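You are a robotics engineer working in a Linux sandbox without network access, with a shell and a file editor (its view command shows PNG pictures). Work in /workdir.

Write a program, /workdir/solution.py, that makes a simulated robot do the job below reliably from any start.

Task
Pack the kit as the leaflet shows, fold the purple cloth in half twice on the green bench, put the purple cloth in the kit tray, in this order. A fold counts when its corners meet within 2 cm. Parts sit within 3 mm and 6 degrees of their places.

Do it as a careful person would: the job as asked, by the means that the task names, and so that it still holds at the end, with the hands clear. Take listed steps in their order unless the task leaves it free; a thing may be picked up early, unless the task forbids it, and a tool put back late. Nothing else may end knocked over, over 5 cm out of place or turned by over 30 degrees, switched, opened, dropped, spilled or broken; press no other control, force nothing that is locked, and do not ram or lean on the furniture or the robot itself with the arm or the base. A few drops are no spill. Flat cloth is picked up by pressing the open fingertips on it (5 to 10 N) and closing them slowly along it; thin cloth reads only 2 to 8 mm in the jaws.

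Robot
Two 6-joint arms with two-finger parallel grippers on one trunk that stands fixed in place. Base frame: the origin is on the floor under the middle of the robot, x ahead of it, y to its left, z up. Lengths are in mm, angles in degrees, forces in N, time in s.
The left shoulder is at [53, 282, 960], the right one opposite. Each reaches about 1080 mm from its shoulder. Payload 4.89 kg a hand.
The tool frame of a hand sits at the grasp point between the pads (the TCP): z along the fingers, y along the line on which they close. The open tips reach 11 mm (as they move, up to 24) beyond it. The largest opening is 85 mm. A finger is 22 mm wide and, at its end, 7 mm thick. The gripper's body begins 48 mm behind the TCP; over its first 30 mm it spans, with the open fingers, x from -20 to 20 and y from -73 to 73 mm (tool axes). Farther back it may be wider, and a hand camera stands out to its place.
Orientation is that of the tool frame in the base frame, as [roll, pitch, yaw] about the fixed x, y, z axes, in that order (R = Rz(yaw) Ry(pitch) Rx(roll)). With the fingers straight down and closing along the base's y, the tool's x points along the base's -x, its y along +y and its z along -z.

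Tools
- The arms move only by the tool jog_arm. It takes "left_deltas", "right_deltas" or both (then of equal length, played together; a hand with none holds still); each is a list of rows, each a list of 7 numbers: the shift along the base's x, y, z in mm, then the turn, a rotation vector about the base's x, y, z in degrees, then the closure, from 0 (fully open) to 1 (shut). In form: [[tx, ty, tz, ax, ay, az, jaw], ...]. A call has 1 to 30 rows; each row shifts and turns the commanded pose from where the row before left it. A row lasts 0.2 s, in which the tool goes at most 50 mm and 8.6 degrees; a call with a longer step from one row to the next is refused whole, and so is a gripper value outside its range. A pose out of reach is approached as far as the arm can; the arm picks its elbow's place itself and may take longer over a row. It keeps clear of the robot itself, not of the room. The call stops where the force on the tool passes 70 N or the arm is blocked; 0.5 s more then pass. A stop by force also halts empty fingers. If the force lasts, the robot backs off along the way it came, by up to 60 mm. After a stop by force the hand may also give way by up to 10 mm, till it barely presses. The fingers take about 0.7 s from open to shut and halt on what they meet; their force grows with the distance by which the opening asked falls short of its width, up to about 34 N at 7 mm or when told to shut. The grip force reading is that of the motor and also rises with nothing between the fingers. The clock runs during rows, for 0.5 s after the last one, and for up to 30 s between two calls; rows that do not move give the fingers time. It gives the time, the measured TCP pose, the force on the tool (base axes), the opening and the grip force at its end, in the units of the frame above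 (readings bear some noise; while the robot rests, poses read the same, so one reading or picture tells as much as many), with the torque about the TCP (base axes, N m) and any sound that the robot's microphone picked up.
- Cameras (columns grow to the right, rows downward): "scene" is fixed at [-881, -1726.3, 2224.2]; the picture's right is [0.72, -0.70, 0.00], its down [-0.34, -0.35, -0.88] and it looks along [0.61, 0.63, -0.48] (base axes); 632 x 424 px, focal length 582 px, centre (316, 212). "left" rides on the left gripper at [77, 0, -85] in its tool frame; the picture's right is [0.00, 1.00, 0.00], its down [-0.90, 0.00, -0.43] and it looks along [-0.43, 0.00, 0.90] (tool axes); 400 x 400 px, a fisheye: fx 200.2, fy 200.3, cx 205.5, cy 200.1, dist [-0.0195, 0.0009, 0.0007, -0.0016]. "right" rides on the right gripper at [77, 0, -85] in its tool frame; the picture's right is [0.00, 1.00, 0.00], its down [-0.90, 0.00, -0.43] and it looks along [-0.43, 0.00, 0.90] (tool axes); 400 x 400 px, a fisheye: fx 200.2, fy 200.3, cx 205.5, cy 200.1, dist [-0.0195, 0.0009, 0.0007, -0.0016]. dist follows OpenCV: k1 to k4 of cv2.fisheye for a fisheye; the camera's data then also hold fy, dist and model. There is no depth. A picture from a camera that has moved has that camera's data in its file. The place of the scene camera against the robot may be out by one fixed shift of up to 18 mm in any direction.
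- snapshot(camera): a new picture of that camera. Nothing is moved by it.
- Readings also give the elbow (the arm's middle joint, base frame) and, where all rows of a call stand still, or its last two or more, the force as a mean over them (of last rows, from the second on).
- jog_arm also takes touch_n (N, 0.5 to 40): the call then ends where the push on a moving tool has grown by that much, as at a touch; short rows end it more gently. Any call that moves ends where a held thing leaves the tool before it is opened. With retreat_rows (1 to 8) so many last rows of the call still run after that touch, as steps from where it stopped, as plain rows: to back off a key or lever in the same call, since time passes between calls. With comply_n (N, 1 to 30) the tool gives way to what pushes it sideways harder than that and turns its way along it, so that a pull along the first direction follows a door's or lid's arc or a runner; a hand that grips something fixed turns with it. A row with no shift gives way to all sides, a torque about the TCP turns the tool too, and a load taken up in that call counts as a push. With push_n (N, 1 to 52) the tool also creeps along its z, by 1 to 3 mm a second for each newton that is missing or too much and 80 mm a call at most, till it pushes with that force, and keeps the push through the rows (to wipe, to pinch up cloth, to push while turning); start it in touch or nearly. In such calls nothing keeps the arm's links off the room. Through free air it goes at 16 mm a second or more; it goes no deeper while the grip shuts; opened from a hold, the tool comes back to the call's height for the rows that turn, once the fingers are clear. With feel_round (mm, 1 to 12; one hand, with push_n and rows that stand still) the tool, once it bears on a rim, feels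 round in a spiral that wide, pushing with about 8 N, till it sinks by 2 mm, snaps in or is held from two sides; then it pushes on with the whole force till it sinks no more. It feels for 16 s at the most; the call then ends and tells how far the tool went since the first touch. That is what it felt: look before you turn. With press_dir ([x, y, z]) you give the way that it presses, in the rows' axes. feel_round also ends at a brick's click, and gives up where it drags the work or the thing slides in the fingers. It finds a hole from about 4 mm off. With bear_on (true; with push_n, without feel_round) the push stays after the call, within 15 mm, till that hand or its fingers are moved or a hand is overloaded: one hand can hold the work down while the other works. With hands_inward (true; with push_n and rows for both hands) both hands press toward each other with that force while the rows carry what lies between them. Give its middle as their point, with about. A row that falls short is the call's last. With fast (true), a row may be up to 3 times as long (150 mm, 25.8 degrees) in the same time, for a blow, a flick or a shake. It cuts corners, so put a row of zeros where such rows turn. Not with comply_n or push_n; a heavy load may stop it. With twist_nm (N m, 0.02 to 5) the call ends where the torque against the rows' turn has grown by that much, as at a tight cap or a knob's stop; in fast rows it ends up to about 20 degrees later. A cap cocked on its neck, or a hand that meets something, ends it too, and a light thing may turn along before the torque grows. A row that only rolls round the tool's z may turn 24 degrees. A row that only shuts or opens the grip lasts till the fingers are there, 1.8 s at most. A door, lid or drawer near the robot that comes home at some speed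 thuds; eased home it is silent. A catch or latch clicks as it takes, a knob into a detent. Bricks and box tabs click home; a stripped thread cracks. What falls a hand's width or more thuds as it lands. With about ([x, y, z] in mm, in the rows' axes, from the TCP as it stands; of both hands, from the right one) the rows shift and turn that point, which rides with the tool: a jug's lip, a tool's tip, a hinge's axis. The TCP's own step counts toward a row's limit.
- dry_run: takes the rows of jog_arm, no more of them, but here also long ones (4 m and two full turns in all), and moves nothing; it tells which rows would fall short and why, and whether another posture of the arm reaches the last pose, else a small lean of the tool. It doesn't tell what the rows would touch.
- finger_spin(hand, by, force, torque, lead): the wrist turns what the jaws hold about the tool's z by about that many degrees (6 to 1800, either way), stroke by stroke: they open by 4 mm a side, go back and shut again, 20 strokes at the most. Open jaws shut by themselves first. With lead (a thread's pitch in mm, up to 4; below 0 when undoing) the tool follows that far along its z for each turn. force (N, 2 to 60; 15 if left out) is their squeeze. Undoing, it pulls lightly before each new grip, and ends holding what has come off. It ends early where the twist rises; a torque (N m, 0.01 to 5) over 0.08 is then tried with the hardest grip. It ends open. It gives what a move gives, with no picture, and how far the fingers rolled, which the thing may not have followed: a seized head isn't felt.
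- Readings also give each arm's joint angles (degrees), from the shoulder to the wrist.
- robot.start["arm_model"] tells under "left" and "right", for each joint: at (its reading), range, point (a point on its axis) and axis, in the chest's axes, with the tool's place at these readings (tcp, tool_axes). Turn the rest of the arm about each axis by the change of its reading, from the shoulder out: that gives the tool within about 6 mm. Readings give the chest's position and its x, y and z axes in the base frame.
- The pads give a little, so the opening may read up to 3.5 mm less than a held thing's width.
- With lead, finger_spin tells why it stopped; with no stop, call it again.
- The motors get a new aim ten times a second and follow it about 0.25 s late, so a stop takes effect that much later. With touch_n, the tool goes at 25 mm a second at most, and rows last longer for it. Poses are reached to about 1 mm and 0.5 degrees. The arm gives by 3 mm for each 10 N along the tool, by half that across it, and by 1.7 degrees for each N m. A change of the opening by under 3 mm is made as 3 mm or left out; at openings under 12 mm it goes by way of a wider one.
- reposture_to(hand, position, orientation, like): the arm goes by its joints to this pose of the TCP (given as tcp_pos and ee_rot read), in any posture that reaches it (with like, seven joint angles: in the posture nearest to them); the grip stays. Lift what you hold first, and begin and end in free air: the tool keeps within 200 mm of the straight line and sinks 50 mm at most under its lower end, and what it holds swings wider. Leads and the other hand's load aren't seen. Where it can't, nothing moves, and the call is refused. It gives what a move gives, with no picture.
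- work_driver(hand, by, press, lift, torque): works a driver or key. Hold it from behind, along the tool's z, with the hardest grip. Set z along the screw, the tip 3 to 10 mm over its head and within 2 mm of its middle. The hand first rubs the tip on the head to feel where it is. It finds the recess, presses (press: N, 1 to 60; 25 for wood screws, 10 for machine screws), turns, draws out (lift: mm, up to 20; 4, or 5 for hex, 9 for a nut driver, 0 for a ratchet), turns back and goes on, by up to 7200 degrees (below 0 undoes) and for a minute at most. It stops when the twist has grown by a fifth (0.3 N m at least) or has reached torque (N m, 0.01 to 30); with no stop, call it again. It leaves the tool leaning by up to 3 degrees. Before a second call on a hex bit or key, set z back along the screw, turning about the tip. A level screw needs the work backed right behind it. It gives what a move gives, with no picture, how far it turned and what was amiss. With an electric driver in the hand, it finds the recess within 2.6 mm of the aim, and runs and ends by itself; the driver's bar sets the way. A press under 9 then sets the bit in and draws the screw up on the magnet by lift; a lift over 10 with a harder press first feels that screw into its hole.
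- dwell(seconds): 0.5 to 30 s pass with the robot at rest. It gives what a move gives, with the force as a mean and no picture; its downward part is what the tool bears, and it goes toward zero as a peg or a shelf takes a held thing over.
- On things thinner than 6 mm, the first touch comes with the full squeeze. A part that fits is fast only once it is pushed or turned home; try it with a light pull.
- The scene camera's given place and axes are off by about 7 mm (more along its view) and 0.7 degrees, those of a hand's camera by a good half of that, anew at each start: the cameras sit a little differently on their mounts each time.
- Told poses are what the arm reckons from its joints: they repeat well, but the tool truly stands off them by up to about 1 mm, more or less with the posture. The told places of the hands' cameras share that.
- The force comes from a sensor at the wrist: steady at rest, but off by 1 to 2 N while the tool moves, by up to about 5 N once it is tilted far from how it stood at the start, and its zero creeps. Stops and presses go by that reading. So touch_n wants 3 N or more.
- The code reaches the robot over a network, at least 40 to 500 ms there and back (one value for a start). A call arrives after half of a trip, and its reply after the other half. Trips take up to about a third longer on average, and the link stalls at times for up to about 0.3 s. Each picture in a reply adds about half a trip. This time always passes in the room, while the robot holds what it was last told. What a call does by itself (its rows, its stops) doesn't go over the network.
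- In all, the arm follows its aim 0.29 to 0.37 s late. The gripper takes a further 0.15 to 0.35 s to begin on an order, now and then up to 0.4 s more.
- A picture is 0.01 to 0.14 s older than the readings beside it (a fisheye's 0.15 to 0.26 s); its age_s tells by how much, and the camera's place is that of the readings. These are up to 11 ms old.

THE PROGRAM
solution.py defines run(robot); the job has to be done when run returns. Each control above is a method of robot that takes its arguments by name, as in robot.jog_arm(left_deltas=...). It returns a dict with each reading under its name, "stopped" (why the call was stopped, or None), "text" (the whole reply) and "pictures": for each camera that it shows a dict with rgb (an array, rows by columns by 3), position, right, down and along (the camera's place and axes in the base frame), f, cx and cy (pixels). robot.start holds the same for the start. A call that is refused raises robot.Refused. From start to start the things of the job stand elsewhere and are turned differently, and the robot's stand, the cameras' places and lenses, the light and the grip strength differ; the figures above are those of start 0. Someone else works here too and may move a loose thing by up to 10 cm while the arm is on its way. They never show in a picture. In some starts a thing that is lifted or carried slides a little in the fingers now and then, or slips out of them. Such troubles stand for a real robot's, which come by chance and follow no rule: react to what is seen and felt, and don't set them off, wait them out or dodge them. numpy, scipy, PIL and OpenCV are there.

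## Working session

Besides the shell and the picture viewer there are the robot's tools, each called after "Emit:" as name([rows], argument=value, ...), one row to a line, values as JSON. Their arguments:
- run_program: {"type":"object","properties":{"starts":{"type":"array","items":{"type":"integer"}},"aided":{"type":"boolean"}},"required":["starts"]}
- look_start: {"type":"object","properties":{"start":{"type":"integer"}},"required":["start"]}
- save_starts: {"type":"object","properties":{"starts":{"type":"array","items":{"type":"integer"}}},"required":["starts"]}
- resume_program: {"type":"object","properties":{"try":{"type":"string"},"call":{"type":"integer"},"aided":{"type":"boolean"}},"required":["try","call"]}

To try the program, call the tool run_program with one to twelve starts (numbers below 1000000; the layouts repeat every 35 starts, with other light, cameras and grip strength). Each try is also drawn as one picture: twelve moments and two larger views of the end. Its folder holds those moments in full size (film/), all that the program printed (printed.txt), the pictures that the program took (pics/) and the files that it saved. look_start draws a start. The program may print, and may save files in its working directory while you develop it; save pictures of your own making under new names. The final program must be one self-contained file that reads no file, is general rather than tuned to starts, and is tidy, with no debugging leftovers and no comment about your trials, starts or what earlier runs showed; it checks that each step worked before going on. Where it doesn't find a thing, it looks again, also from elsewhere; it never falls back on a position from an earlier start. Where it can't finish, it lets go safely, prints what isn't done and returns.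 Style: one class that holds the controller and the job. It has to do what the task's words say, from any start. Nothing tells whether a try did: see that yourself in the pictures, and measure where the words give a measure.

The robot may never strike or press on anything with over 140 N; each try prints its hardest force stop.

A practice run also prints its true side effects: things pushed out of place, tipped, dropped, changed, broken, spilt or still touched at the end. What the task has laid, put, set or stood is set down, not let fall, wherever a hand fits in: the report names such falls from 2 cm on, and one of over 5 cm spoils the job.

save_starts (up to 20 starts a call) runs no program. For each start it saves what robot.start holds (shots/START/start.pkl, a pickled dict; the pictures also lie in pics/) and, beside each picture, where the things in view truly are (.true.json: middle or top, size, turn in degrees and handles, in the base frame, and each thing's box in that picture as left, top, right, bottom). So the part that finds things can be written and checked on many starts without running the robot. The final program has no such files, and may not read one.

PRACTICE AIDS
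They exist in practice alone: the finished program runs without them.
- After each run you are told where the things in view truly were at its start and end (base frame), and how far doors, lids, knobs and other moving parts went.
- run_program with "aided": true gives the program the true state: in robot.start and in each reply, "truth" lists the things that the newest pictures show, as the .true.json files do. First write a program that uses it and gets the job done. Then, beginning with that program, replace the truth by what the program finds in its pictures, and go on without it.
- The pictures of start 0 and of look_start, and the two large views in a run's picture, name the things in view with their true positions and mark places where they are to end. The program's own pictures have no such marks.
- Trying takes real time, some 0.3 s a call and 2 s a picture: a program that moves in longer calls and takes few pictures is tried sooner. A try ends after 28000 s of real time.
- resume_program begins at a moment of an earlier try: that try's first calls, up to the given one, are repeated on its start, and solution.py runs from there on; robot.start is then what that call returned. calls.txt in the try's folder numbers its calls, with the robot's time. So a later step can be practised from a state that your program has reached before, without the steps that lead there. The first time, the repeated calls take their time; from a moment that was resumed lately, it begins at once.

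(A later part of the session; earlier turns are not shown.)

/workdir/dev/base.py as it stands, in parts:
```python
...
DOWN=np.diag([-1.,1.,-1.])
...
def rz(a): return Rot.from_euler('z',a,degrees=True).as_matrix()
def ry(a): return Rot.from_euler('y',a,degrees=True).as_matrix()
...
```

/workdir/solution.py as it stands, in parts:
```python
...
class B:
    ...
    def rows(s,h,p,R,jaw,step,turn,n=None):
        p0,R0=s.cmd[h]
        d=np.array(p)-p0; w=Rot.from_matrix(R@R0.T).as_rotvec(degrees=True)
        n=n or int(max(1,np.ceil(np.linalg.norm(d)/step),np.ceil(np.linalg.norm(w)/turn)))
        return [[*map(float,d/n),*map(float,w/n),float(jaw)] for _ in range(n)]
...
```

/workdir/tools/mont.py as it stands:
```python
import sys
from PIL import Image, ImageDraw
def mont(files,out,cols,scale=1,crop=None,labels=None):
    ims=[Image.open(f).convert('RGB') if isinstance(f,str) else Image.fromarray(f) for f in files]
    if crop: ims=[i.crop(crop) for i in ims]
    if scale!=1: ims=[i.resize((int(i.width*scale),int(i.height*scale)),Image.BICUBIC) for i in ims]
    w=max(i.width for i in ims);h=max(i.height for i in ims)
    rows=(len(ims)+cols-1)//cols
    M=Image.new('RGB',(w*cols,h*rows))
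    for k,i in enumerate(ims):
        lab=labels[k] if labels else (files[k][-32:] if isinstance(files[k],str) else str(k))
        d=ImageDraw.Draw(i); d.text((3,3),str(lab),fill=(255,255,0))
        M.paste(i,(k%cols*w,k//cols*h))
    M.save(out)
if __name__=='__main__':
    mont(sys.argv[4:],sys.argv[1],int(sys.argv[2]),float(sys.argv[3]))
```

View /workdir/runs/004_start0/film.png

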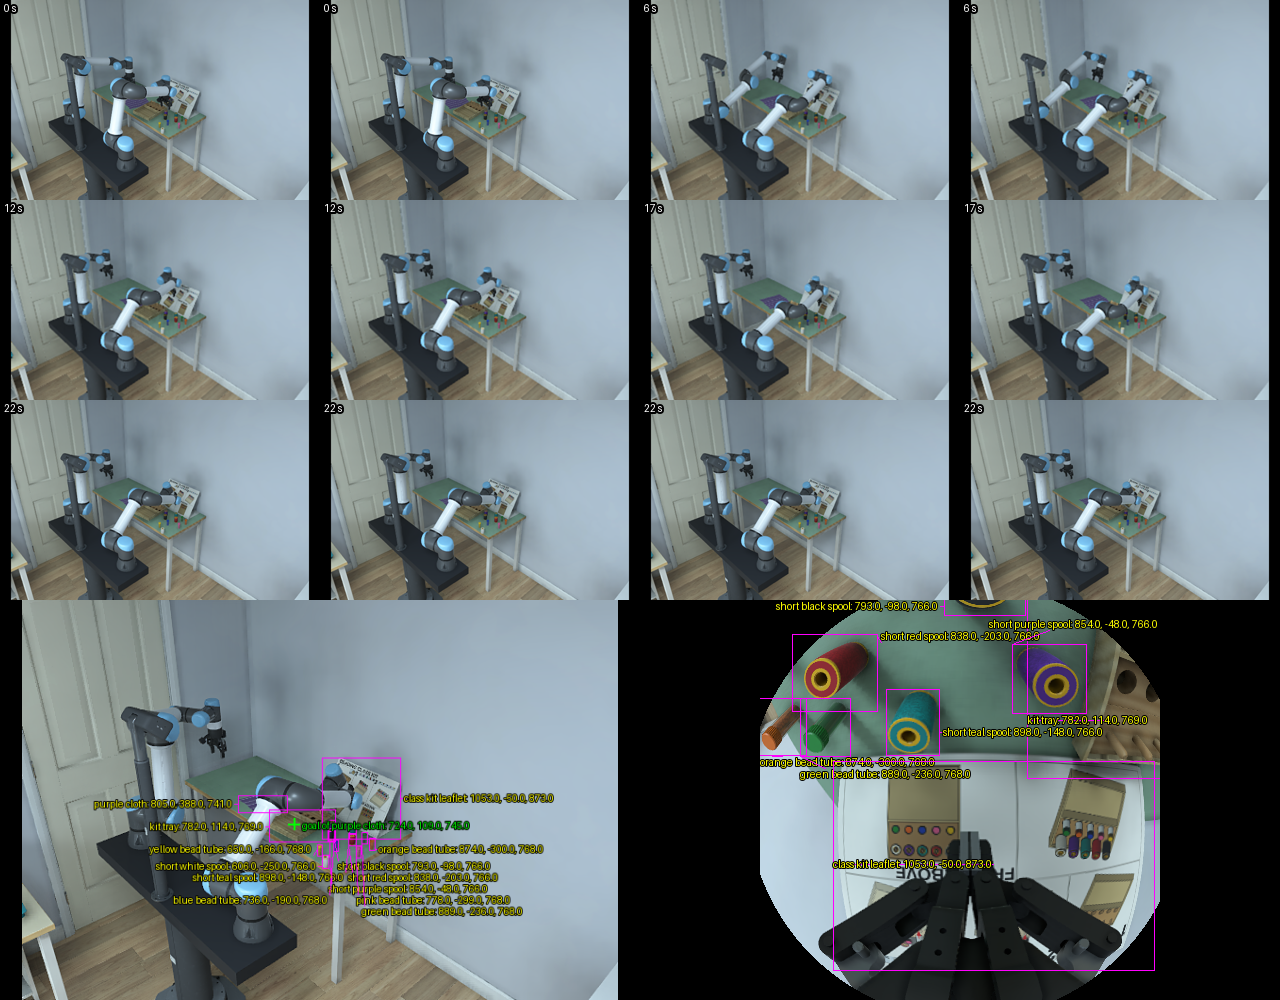

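```bash
cd /workdir; python3 tools/mont.py tmp/b.png 3 1.6 runs/004_start0/pics/{003_left,006_right,008_right,012_right,014_right,023_right}.png
```

```text
(no output)
```

View /workdir/tmp/b.png

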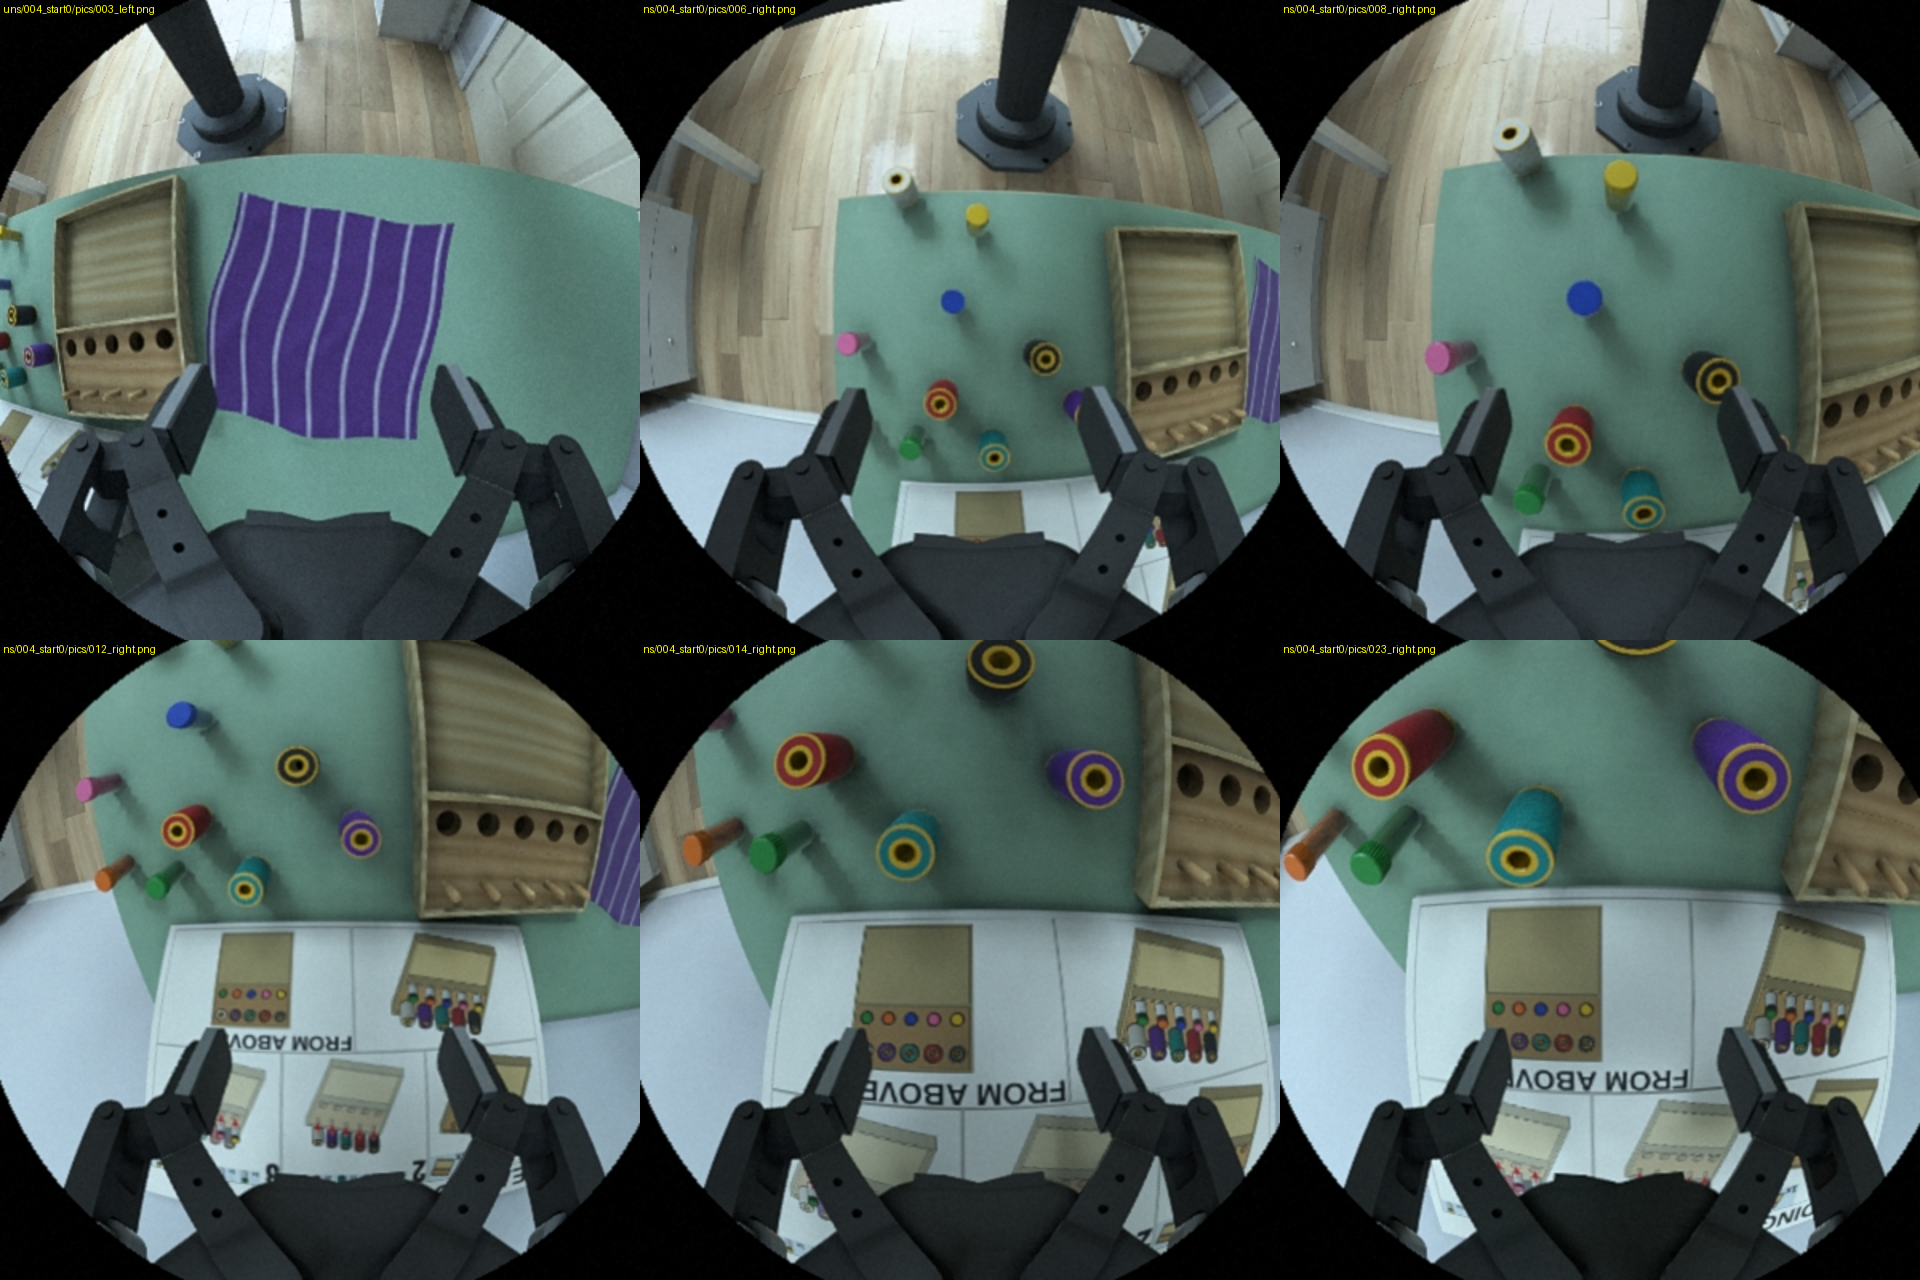

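```bash
cd /workdir; cat > tools/geo.py <<'E'
import numpy as np, cv2, pickle, json, glob
def project(p,P):
    R=np.array([p['right'],p['down'],p['along']]); q=(np.asarray(P,float)-p['position'])@R.T
    if 'dist' in p:
        r=np.hypot(q[...,0],q[...,1])+1e-9; th=np.arctan2(r,q[...,2]); k=p['dist']; t2=th*th
        td=th*(1+t2*(k[0]+t2*(k[1]+t2*(k[2]+t2*k[3]))))
        return np.stack([p['cx']+p['f']*td*q[...,0]/r,p['cy']+p['fy']*td*q[...,1]/r],-1)
    return np.stack([p['cx']+p['f']*q[...,0]/q[...,2],p['cy']+p['f']*q[...,1]/q[...,2]],-1)
def rect(p,c,z,yaw,w,h,s):
    a=np.radians(yaw); ex=np.array([np.cos(a),np.sin(a),0]); ey=np.array([-np.sin(a),np.cos(a),0])
    u=(np.arange(int(w*s))+.5)/s-w/2; v=h/2-(np.arange(int(h*s))+.5)/s
    P=np.array([c[0],c[1],z])+u[None,:,None]*ex+v[:,None,None]*ey
    uv=project(p,P).astype(np.float32)
    return cv2.remap(p['rgb'],uv[...,0],uv[...,1],cv2.INTER_CUBIC)
def load(f): return pickle.load(open(f,'rb'))
def truth(s):
    T={}
    for c in ('scene','left','right'):
        for t in json.load(open(f'/workdir/shots/{s%35}/pics/000_{c}.true.json'))['things']:
            T[t['name']+('^' if 'top' in t else '')]=t
    return T
E
cat >> dev/base.py <<'E'
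def lean(psi,tilt,flip=True):
    return rz(psi)@ry(-tilt)@DOWN@(rz(180) if flip else np.eye(3))
def ik(h,p,R):
    """returns stretch distance, joint 7, joint 6"""
    sg=1 if h=='left' else -1
    z=R[:,2]; W=np.array(p,float)-241.8*z-np.array([60,420*sg,960])
    az=np.arctan2(W[1],W[0])+sg*np.arcsin(133.7/np.hypot(W[0],W[1]))
    e=np.array([np.cos(az),np.sin(az),0]); n=np.array([-e[1],e[0],0])
    a=np.cross(z,n); a/=np.linalg.norm(a)
    W1=W-100*a
    d=np.hypot(W1@e,W1[2])
    j7=np.degrees(np.arctan2(R[:,1]@a,-R[:,0]@a))*sg
    return d,j7,np.degrees(np.arccos(z@n*sg)),np.degrees(az)
E
python3 - <<'E'
import sys; sys.path[:0]=['tools','dev']
from geo import *; from base import *; from mont import mont
for f in sorted(glob.glob('runs/004_start0/v00[1-9]*.pkl')):
    d=load(f);h=d['cam'];r=d['read']
    j=r[h+'_joint angles']
    print(np.round(ik(h,r[h+'_tcp_pos'],Rot.from_euler('xyz',r[h+'_ee_rot'],degrees=True).as_matrix()),1), j, np.sqrt(425**2+392.2**2+2*425*392.2*np.cos(np.radians(j[3]))).round(1))
ims=[]
for f in ['v001_left_cloth','v002_right_parts','v004_right_leaf']:
    d=load(f'runs/004_start0/{f}.pkl'); ims.append(rect(d,(782,114),768,-85,300,360,2))
mont(ims,'tmp/a.png',3)
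E
```

```text
[816.7   6.6  87.2   7. ] [-7.0, 68.4, 0.0, 1.2, 45.9, 92.8, -6.6] 817.2
[816.1  -7.1  93.    7.9] [7.8, 66.7, 0.0, 5.0, 47.5, 87.0, 7.1] 816.4
[786.1  -7.1  93.1   7.8] [7.8, 60.9, 0.0, 31.4, 67.9, 86.9, 7.0] 786.8
[781.6 -14.6  87.2  15.1] [15.0, 55.9, 0.0, 34.0, 100.5, 92.8, 14.6] 781.6
[798.9 -11.1  87.9  11.6] [11.5, 67.7, 0.0, 24.0, 102.5, 92.0, 11.1] 799.4
[816.8 -11.1  89.3  11.3] [11.3, 77.2, 0.0, 4.0, 84.8, 90.7, 11.0] 816.7
[816.7 -11.7  89.5  11.9] [11.9, 78.2, 0.0, 1.2, 82.4, 90.6, 11.6] 817.2
[817.  -11.5  89.7  11.7] [11.7, 78.2, 0.0, 2.8, 84.4, 90.3, 11.5] 817.0
[717.8 -11.4  83.8  13.3] [13.3, 56.2, 0.0, 57.1, 141.5, 96.2, 11.4] 718.0
```

View /workdir/tmp/a.png

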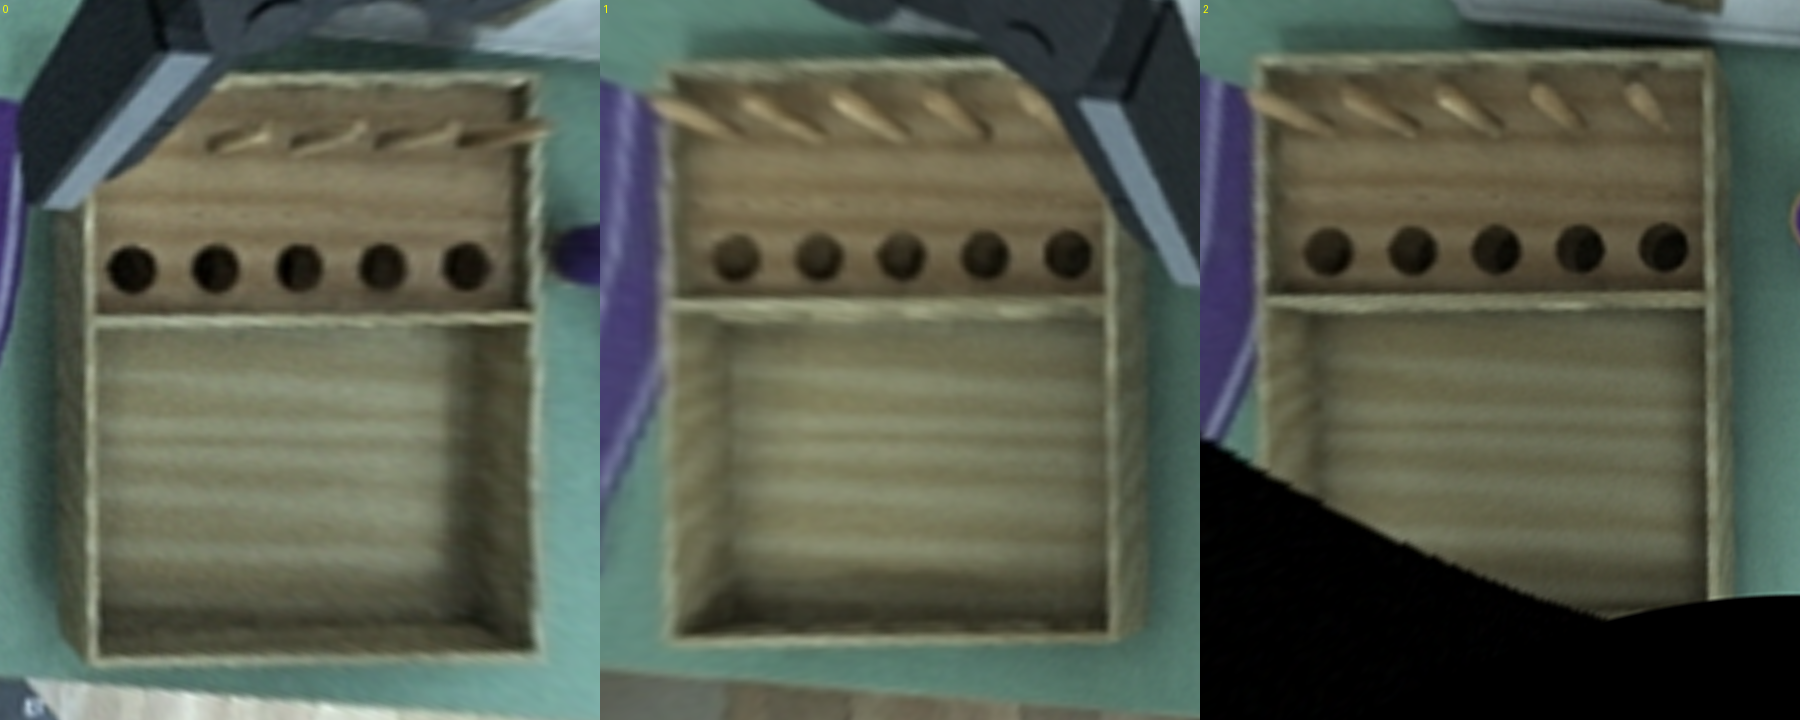

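```bash
cd /workdir; python3 - <<'E'
import sys; sys.path[:0]=['tools','dev']
from geo import *; from base import *
def need(h,p,psis):
    for t in range(0,61,2):
        for psi in psis:
            if ik(h,p,lean(psi,t))[0]<813: return t
    return 99
for s in range(35):
    T=truth(s); tr=T['kit tray']; R=rz(tr['yaw'])[:2,:2]; c=np.array(tr['centre'][:2])
    pegs=[np.r_[c+R@[u,110],835] for u in (-84,-42,0,42,84)]
    holes=[np.r_[c+R@[u,48],820] for u in (-84,-42,0,42,84)]
    parts=[np.r_[t['centre'][:2],820] for n,t in T.items() if 'spool' in n or 'tube' in n]
    cl=[np.r_[q[:2],760] for q in T['purple cloth']['own_corners']]
    print(s,'peg R',[need('right',p,[35,45]) for p in pegs],'L',[need('left',p,[-20,-30]) for p in pegs],'hole R',[need('right',p,[35,45]) for p in holes],'parts',max(need('right',p,[10,20,30]) for p in parts),'cloth L',[need('left',p,[0,-20]) for p in cl],'R',[need('right',p,[40,50]) for p in cl])
E
```

```text
0 peg R [34, 26, 20, 16, 10] L [0, 0, 0, 0, 2] hole R [18, 12, 6, 2, 0] parts 0 cloth L [0, 0, 0, 0] R [99, 0, 99, 99]
1 peg R [99, 42, 32, 26, 22] L [2, 6, 8, 12, 16] hole R [30, 22, 16, 12, 6] parts 8 cloth L [0, 0, 4, 0] R [99, 8, 99, 99]
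2 peg R [32, 24, 18, 12, 8] L [0, 0, 0, 0, 2] hole R [18, 10, 4, 0, 0] parts 0 cloth L [0, 0, 0, 4] R [99, 12, 99, 99]
3 peg R [32, 24, 16, 12, 6] L [0, 0, 0, 0, 2] hole R [16, 10, 4, 0, 0] parts 0 cloth L [0, 0, 4, 0] R [99, 6, 99, 99]
4 peg R [36, 28, 22, 16, 10] L [0, 0, 0, 0, 0] hole R [20, 14, 8, 2, 0] parts 0 cloth L [0, 0, 0, 0] R [99, 8, 99, 99]
5 peg R [30, 24, 18, 12, 8] L [0, 0, 0, 0, 0] hole R [16, 10, 4, 0, 0] parts 0 cloth L [0, 0, 0, 0] R [99, 6, 99, 99]
6 peg R [36, 28, 22, 18, 14] L [2, 6, 10, 14, 18] hole R [20, 14, 8, 4, 0] parts 0 cloth L [0, 0, 6, 0] R [99, 2, 99, 99]
7 peg R [32, 26, 20, 16, 12] L [0, 4, 8, 12, 18] hole R [16, 10, 6, 2, 0] parts 0 cloth L [0, 0, 2, 10] R [99, 6, 99, 99]
8 peg R [24, 16, 12, 6, 2] L [0, 0, 0, 2, 8] hole R [10, 4, 0, 0, 0] parts 0 cloth L [0, 0, 0, 8] R [99, 6, 99, 99]
9 peg R [26, 20, 14, 8, 4] L [0, 0, 0, 0, 0] hole R [12, 6, 0, 0, 0] parts 2 cloth L [0, 0, 0, 0] R [99, 6, 99, 99]
10 peg R [22, 16, 10, 6, 0] L [0, 0, 4, 8, 12] hole R [10, 4, 0, 0, 0] parts 0 cloth L [0, 0, 0, 0] R [99, 0, 99, 99]
11 peg R [40, 32, 26, 20, 16] L [4, 6, 10, 16, 20] hole R [22, 16, 10, 6, 2] parts 0 cloth L [0, 0, 10, 2] R [99, 2, 99, 99]
12 peg R [99, 40, 32, 24, 18] L [2, 4, 6, 10, 14] hole R [30, 22, 16, 10, 4] parts 8 cloth L [0, 0, 4, 0] R [99, 2, 99, 99]
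13 peg R [34, 26, 20, 14, 10] L [0, 0, 0, 0, 2] hole R [18, 12, 6, 0, 0] parts 0 cloth L [0, 0, 0, 0] R [99, 4, 40, 99]
14 peg R [18, 12, 6, 0, 0] L [0, 0, 0, 2, 6] hole R [8, 0, 0, 0, 0] parts 0 cloth L [0, 0, 0, 0] R [44, 0, 48, 99]
15 peg R [30, 22, 16, 10, 4] L [0, 0, 0, 0, 4] hole R [16, 10, 4, 0, 0] parts 0 cloth L [0, 0, 0, 0] R [99, 0, 99, 99]
16 peg R [20, 14, 8, 4, 0] L [0, 0, 0, 2, 6] hole R [8, 2, 0, 0, 0] parts 0 cloth L [0, 0, 0, 0] R [99, 0, 36, 99]
17 peg R [36, 28, 22, 16, 10] L [0, 0, 0, 0, 2] hole R [20, 14, 8, 2, 0] parts 0 cloth L [0, 0, 0, 0] R [99, 4, 99, 99]
18 peg R [40, 30, 24, 18, 14] L [4, 6, 8, 12, 16] hole R [22, 16, 10, 4, 0] parts 10 cloth L [0, 0, 4, 10] R [99, 8, 99, 99]
19 peg R [50, 36, 28, 22, 16] L [0, 0, 0, 0, 2] hole R [28, 20, 14, 8, 2] parts 4 cloth L [0, 0, 0, 2] R [99, 22, 99, 99]
20 peg R [38, 28, 22, 18, 12] L [2, 4, 8, 12, 16] hole R [20, 14, 8, 4, 0] parts 8 cloth L [0, 0, 0, 4] R [99, 8, 99, 99]
21 peg R [20, 14, 8, 2, 0] L [0, 0, 0, 2, 6] hole R [8, 2, 0, 0, 0] parts 0 cloth L [0, 0, 0, 0] R [99, 0, 99, 99]
22 peg R [22, 16, 10, 6, 2] L [0, 0, 2, 6, 10] hole R [10, 4, 0, 0, 0] parts 0 cloth L [0, 0, 0, 0] R [99, 0, 99, 99]
23 peg R [30, 24, 18, 14, 8] L [0, 2, 6, 10, 16] hole R [16, 10, 4, 0, 0] parts 2 cloth L [0, 0, 0, 0] R [42, 0, 99, 99]
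24 peg R [34, 26, 18, 12, 8] L [0, 0, 0, 0, 2] hole R [18, 12, 6, 0, 0] parts 0 cloth L [0, 0, 0, 0] R [48, 2, 99, 99]
25 peg R [30, 24, 18, 12, 8] L [4, 6, 10, 14, 18] hole R [16, 10, 4, 0, 0] parts 0 cloth L [0, 0, 0, 0] R [99, 0, 99, 99]
26 peg R [28, 20, 16, 10, 6] L [0, 0, 0, 4, 8] hole R [14, 8, 2, 0, 0] parts 0 cloth L [0, 0, 4, 4] R [99, 0, 99, 99]
27 peg R [40, 30, 22, 16, 12] L [0, 0, 0, 0, 0] hole R [22, 16, 10, 4, 0] parts 0 cloth L [0, 0, 0, 0] R [99, 12, 99, 99]
28 peg R [28, 22, 18, 14, 10] L [0, 4, 8, 12, 18] hole R [14, 8, 4, 0, 0] parts 6 cloth L [0, 0, 4, 8] R [99, 8, 99, 99]
29 peg R [30, 22, 16, 10, 4] L [0, 0, 0, 0, 0] hole R [16, 8, 2, 0, 0] parts 0 cloth L [0, 0, 0, 0] R [99, 2, 99, 99]
30 peg R [26, 18, 12, 8, 2] L [0, 0, 2, 4, 8] hole R [12, 6, 0, 0, 0] parts 0 cloth L [0, 0, 0, 0] R [99, 0, 99, 99]
31 peg R [0, 0, 0, 0, 0] L [0, 0, 0, 0, 0] hole R [0, 0, 0, 0, 0] parts 10 cloth L [0, 0, 0, 0] R [99, 2, 99, 99]
32 peg R [28, 22, 16, 10, 6] L [0, 0, 0, 0, 4] hole R [14, 8, 2, 0, 0] parts 0 cloth L [0, 0, 0, 2] R [99, 12, 99, 99]
33 peg R [38, 28, 22, 16, 12] L [4, 6, 10, 12, 16] hole R [22, 14, 8, 4, 0] parts 0 cloth L [0, 0, 2, 0] R [99, 2, 99, 99]
34 peg R [34, 26, 20, 14, 8] L [0, 0, 0, 0, 0] hole R [20, 12, 6, 2, 0] parts 0 cloth L [0, 0, 0, 0] R [99, 2, 99, 99]
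```

```bash
cd /workdir; cat > dev/base.py <<'E'
import numpy as np, pickle, time
from scipy.spatial.transform import Rotation as Rot
DOWN=np.diag([-1.,1.,-1.])
CAM=np.array([77.,0,-85.])
def rz(a): return Rot.from_euler('z',a,degrees=True).as_matrix()
def ry(a): return Rot.from_euler('y',a,degrees=True).as_matrix()
def rx(a): return Rot.from_euler('x',a,degrees=True).as_matrix()
def att(psi,tilt,roll): return rz(psi)@ry(-tilt)@rz(roll)@DOWN
def ik(h,p,R):
    sg=1 if h=='left' else -1
    z=R[:,2]; W=np.array(p,float)-241.8*z-np.array([60,420*sg,960])
    az=np.arctan2(W[1],W[0])+sg*np.arcsin(133.7/np.hypot(W[0],W[1]))
    e=np.array([np.cos(az),np.sin(az),0]); n=np.array([-e[1],e[0],0])
    a=np.cross(z,n); a/=np.linalg.norm(a)
    W1=W-100*a
    d=np.hypot(W1@e,W1[2])
    j7=-np.degrees(np.arctan2(R[:,1]@a,-R[:,0]@a))*sg
    return d,j7,np.degrees(az)
class B:
    def __init__(s,robot,a=None):
        s.r=robot; s.last=robot.start; s.n=0
        s.a=a or {h:np.zeros(3) for h in ('left','right')}
        s.jaw={h:(0. if robot.start[h+'_finger_gap']>80 else 1-robot.start[h+'_finger_gap']/85) for h in ('left','right')}
    def pose(s,h):
        return np.array(s.last[h+'_tcp_pos']),Rot.from_euler('xyz',s.last[h+'_ee_rot'],degrees=True).as_matrix()
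    def path(s,h,pts,step=40,turn=8,quiet=False,**kw):
        p0,R0=s.pose(h); a0=np.array(s.a[h],float); rows=[]; pp,RR=p0,R0; j0=s.jaw[h]
        for w in pts:
            p,a,jaw=w[:3]; n=w[3] if len(w)>3 else None
            p=p0 if p is None else np.array(p,float); a=a0 if a is None else np.array(a,float); jaw=j0 if jaw is None else jaw
            d=a-a0
            ang=np.hypot(d[1],abs(d[0]+d[2]) if max(a[1],a0[1])<1 else abs(d[0])+abs(d[2]))+1
            n=n or int(max(1,np.ceil(np.linalg.norm(p-p0)/step),np.ceil(ang/turn)))
            for k in range(1,n+1):
                q=p0+(p-p0)*k/n; Q=att(*(a0+d*k/n))
                rows.append([*map(float,q-pp),*map(float,Rot.from_matrix(Q@RR.T).as_rotvec(degrees=True)),float(j0+(jaw-j0)*k/n if len(w)>4 else jaw)]); pp,RR=q,Q
            p0,a0,j0=p,a,jaw
        for i in range(0,len(rows),30):
            s.last=s.r.jog_arm(**{h+'_deltas':rows[i:i+30]},**kw)
            if s.last['stopped']: break
        s.jaw[h]=j0; s.a[h]=a0
        q,Q=s.pose(h)
        ex={k:v for k,v in s.last.items() if not k.startswith(('left_','right_','chest','left joints','right joints')) and k not in('pictures','truth','text','time','stopped')}
        if not quiet: print(f"{h[0]} t={s.last['time']:.1f} to {p0.round(1)} {a0.round(0)} err {(q-p0).round(1)} dR {np.degrees(Rot.from_matrix(Q@RR.T).magnitude()):.2f} F {s.last[h+'_contact_force']} gap {s.last[h+'_finger_gap']} gf {s.last[h+'_grip_force']} j7 {s.last[h+'_joint angles'][6]} {s.last['stopped'] or ''} {ex or ''}")
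        return s.last
    def go(s,h,p=None,a=None,jaw=None,n=None,**kw):
        return s.path(h,[(p,a,jaw,n)],**kw)
    def snap(s,c,tag=''):
        r=s.r.snapshot(camera=c); s.n+=1
        d=dict(r['pictures'][c]); d['tag']=tag; d['cam']=c; d['truth']=r.get('truth')
        d['read']={k:v for k,v in s.last.items() if k not in('pictures','truth','text','arm_model')}
        pickle.dump(d,open(f'v{s.n:03d}_{c}_{tag}.pkl','wb'))
        s.pic=d
        return r
    def cam_at(s,h,c,a,**kw):
        return s.go(h,np.array(c)-att(*a)@CAM,a,**kw)
    def truth(s,name,r=None):
        for t in (r or s.r.start)['truth']:
            if t['name']==name and 'centre' in t: return t
E
cat > dev/e2.py <<'E'
def run(robot):
    b=B(robot)
    t=b.truth('kit tray'); c=np.array(t['centre'][:2]); R=rz(t['yaw'])[:2,:2]
    T=lambda u,v,z: np.r_[c+R@[u,v],z]
    b.go('left',[550,550,1050])
    b.go('right',[700,-200,1000],(40,25,-180))
    for p,a in [((780,-170,1080),(25,25,-180)),((780,-170,960),(60,25,-180)),(T(0,0,1080),(40,25,-180)),(T(0,80,960),(40,30,-180)),(T(30,80,930),(70,30,-180)),(T(60,60,930),(100,25,-180)),(T(-42,110,950),(45,45,-180)),(T(42,110,930),(45,20,-180))]:
        b.cam_at('right',p,a); b.snap('right','v')
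    p=np.array(b.truth('short black spool')['centre']); a=(45,32,-180)
    b.go('right',[p[0],p[1],860],(70,32,-180),jaw=.4); b.snap('right','pre')
    b.go('right',[p[0],p[1],792]); b.snap('right','at')
    b.go('right',jaw=1); b.snap('right','shut')
    b.go('right',[p[0],p[1],880]); b.snap('right','held')
    b.go('right',T(0,110,870),a); b.snap('right','over'); b.snap('scene')
    b.cam_at('left',T(-200,-30,860),(-50,50,0)); b.snap('left','side')
    b.go('right',T(0,110,810),touch_n=4,step=5); b.snap('right','down'); b.snap('left','side')
    b.go('right',jaw=.45); r=b.snap('right','open');  b.snap('left','side')
    print(b.truth('short black spool',r))
    b.go('right',T(0,110,890)); b.snap('right','up')
E
cat dev/base.py dev/e2.py > solution.py
```

```text
(no output)
```

Emit:
run_program(starts=[2], aided=true)

```text
start 2: the program ran to its end; ended at 41 s after 39 calls; force stops 0; side effects: none; picture: runs/005_start2/film.png
truly, at the start (base frame, mm): kit tray middle [779.0, 111.0, 769.0], turned -90.0 degrees; short black spool middle [657.0, -135.0, 766.0], turned 152.0 degrees; short red spool middle [830.0, -135.0, 766.0], turned 54.0 degrees; short teal spool middle [713.0, -239.0, 766.0], turned 142.0 degrees; short purple spool middle [772.0, -304.0, 766.0], turned 49.0 degrees; short white spool middle [888.0, -219.0, 766.0], turned -55.0 degrees; yellow bead tube middle [823.0, -55.0, 768.0], turned -22.0 degrees; pink bead tube middle [740.0, -141.0, 768.0], turned -60.0 degrees; blue bead tube middle [841.0, -277.0, 768.0], turned 10.0 degrees; orange bead tube middle [790.0, -188.0, 768.0], turned 4.0 degrees; green bead tube middle [869.0, -40.0, 768.0], turned 72.0 degrees; purple cloth middle [847.0, 415.0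, 741.0], its own corners [[726.0, 568.0, 741.0], [695.0, 310.0, 741.0], [956.0, 272.0, 741.0], [988.0, 529.0, 741.0]], 100% lying open; green bench top [875.0, 310.0, 740.0], turned -90.0 degrees; kit tray top [720.0, 111.0, 745.0], turned -90.0 degrees
truly, at the end (base frame, mm): kit tray middle [778.0, 111.0, 769.0], turned -90.0 degrees; short black spool middle [890.0, 112.0, 790.0], turned 125.0 degrees; short red spool middle [830.0, -135.0, 766.0], turned 54.0 degrees; short teal spool middle [713.0, -239.0, 766.0], turned 142.0 degrees; short purple spool middle [772.0, -304.0, 766.0], turned 49.0 degrees; short white spool middle [888.0, -219.0, 766.0], turned -55.0 degrees; yellow bead tube middle [823.0, -55.0, 768.0], turned -22.0 degrees; pink bead tube middle [740.0, -141.0, 768.0], turned -60.0 degrees; blue bead tube middle [841.0, -277.0, 768.0], turned 10.0 degrees; orange bead tube middle [790.0, -188.0, 768.0], turned 4.0 degrees; green bead tube middle [869.0, -40.0, 768.0], turned 72.0 degrees; purple cloth middle [847.0, 415.0, 741.0], its own corners [[726.0, 568.0, 741.0], [695.0, 310.0, 741.0], [956.0, 272.0, 741.0], [988.0, 529.0, 741.0]], 100% lying open; green bench top [875.0, 310.0, 740.0], turned -90.0 degrees; kit tray top [719.0, 110.0, 745.0], turned -90.0 degrees; class kit leaflet middle [1049.0, -62.0, 873.0], turned -89.0 degrees
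r t=11.1 to [ 763.1 -199.3  850.4] [  60.   25. -180.] err [ 0.  -0.2 -0.2] dR 0.34 F [0.0, 0.0, 0.3] gap 85.2 gf 0.0 j7 122.3  
r t=13.5 to [753.1  89.2 970.4] [  40.   25. -180.] err [-0.3  1.   0.6] dR 0.41 F [-0.9, 0.3, 0.6] gap 85.2 gf 0.0 j7 167.1  
r t=15.1 to [840.5  95.5 847.9] [  40.   30. -180.] err [-0.7 -0.8 -0.7] dR 0.35 F [-0.9, 0.1, 0.7] gap 85.2 gf 0.2 j7 165.1  
r t=16.7 to [850.7  58.3 817.9] [  70.   30. -180.] err [0.2 0.3 0.9] dR 0.26 F [-0.4, 0.5, 0.3] gap 85.2 gf 0.1 j7 130.6  
r t=18.4 to [844.9  17.7 820.4] [ 100.   25. -180.] err [ 0.  -0.6 -0.4] dR 0.32 F [0.3, 0.3, -0.1] gap 85.2 gf 0.0 j7 94.1  
r t=20.8 to [893.  157.  835.4] [  45.   45. -180.] err [-0.7  0.4 -0.4] dR 0.58 F [-1.1, 0.4, 0.4] gap 85.2 gf 0.2 j7 164.7  
r t=22.4 to [858.4  38.4 823.8] [  45.   20. -180.] err [ 0.2 -0.6 -0.1] dR 0.36 F [-0.4, 0.7, 0.2] gap 85.2 gf 0.0 j7 155.7  
r t=24.7 to [ 657. -135.  860.] [  70.   32. -180.] err [-0.1  0.3  0.1] dR 0.35 F [0.2, 0.1, 0.2] gap 51.2 gf 0.0 j7 116.9  
r t=25.9 to [ 657. -135.  792.] [  70.   32. -180.] err [ 0.3 -0.2  0.1] dR 0.50 F [-0.4, 0.2, 0.3] gap 51.2 gf 0.1 j7 116.5  
r t=27.5 to [ 657.3 -135.2  792.1] [  70.   32. -180.] err [-0.1  0.   0.3] dR 0.22 F [-0.4, 0.7, 0.6] gap 34.1 gf 44.1 j7 116.6  
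r t=29.0 to [ 657. -135.  880.] [  70.   32. -180.] err [ 0.   0.5 -0.3] dR 0.22 F [-0.5, 0.2, -0.4] gap 34.1 gf 43.9 j7 116.7  
r t=31.7 to [889. 111. 870.] [  45.   32. -180.] err [-0.3  0.3 -0.1] dR 0.30 F [-0.9, -0.2, -0.1] gap 34.1 gf 44.0 j7 160.1  
l t=35.2 to [822.7 223.2 864.3] [-50.  50.   0.] err [ 0.5 -0.9 -0.1] dR 0.31 F [0.0, -1.1, -1.3] gap 85.2 gf 0.1 j7 -44.9  
r t=37.3 to [889. 111. 810.] [  45.   32. -180.] err [ 0.7 -0.1 36.6] dR 0.40 F [-0.4, 0.3, 0.3] gap 34.1 gf 43.7 j7 160.1 stopped in row 7 (right hand): the force on the tool changed by as much as was asked; the commanded pose now lies on the row's line, as far along as the tool got {'stopped in row 7 (right hand)': "the force on the tool changed by as much as was asked; the commanded pose now lies on the row's line, as far along as the tool got"}
r t=39.2 to [889.7 110.9 846.6] [  45.   32. -180.] err [-0.1  0.   0.4] dR 0.28 F [-0.6, 0.3, 0.4] gap 46.4 gf 0.0 j7 160.0  
{'name': 'short black spool', 'centre': [890.0, 112.0, 790.0], 'size': [34.0, 34.0, 52.0], 'yaw': 125.0, 'tilt': 0, 'foot_top_z': [764.0, 816.0]}
r t=40.6 to [889. 111. 890.] [  45.   32. -180.] err [0.1 0.4 0.6] dR 0.22 F [-0.6, -0.1, 0.0] gap 46.4 gf 0.0 j7 160.2
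```

```bash
cd /workdir; cat > tools/vw.py <<'E'
import sys,glob; sys.path[:0]=['/workdir/tools']
from geo import *; from mont import mont
# vw.py run cols scale patterns...
run=sys.argv[1]; d=glob.glob(f'/workdir/runs/{run}*')[0]
fs=[]
for pat in sys.argv[4:]: fs+=sorted(glob.glob(f'{d}/v{pat}*.pkl'))
mont([load(f)['rgb'] for f in fs],'/workdir/tmp/a.png',int(sys.argv[2]),float(sys.argv[3]),labels=[f.split('/')[-1][:-4] for f in fs])
E
python3 tools/vw.py 005 5 1 '0'; head -5 runs/005_start2/printed.txt | cut -c1-300
```

```text
l t=1.7 to [ 550.  550. 1050.] [0. 0. 0.] err [-0.1  0.7  0.5] dR 0.22 F [-0.3, -0.1, 0.4] gap 85.2 gf 0.0 j7 -30.4  
r t=8.0 to [ 700. -200. 1000.] [  40.   25. -180.] err [ 1.1  0.4 -1.7] dR 0.30 F [-0.4, 0.0, 0.6] gap 85.2 gf 0.0 j7 144.6  
r t=9.1 to [ 749.3 -184.3  970.4] [  25.   25. -180.] err [-0.1  0.   0.6] dR 0.34 F [-0.7, -0.3, 0.7] gap 85.2 gf 0.0 j7 162.5  
r t=11.1 to [ 763.1 -199.3  850.4] [  60.   25. -180.] err [ 0.  -0.2 -0.2] dR 0.34 F [0.0, 0.0, 0.3] gap 85.2 gf 0.0 j7 122.3  
r t=13.5 to [753.1  89.2 970.4] [  40.   25. -180.] err [-0.3  1.   0.6] dR 0.41 F [-0.9, 0.3, 0.6] gap 85.2 gf 0.0 j7 167.1  
```

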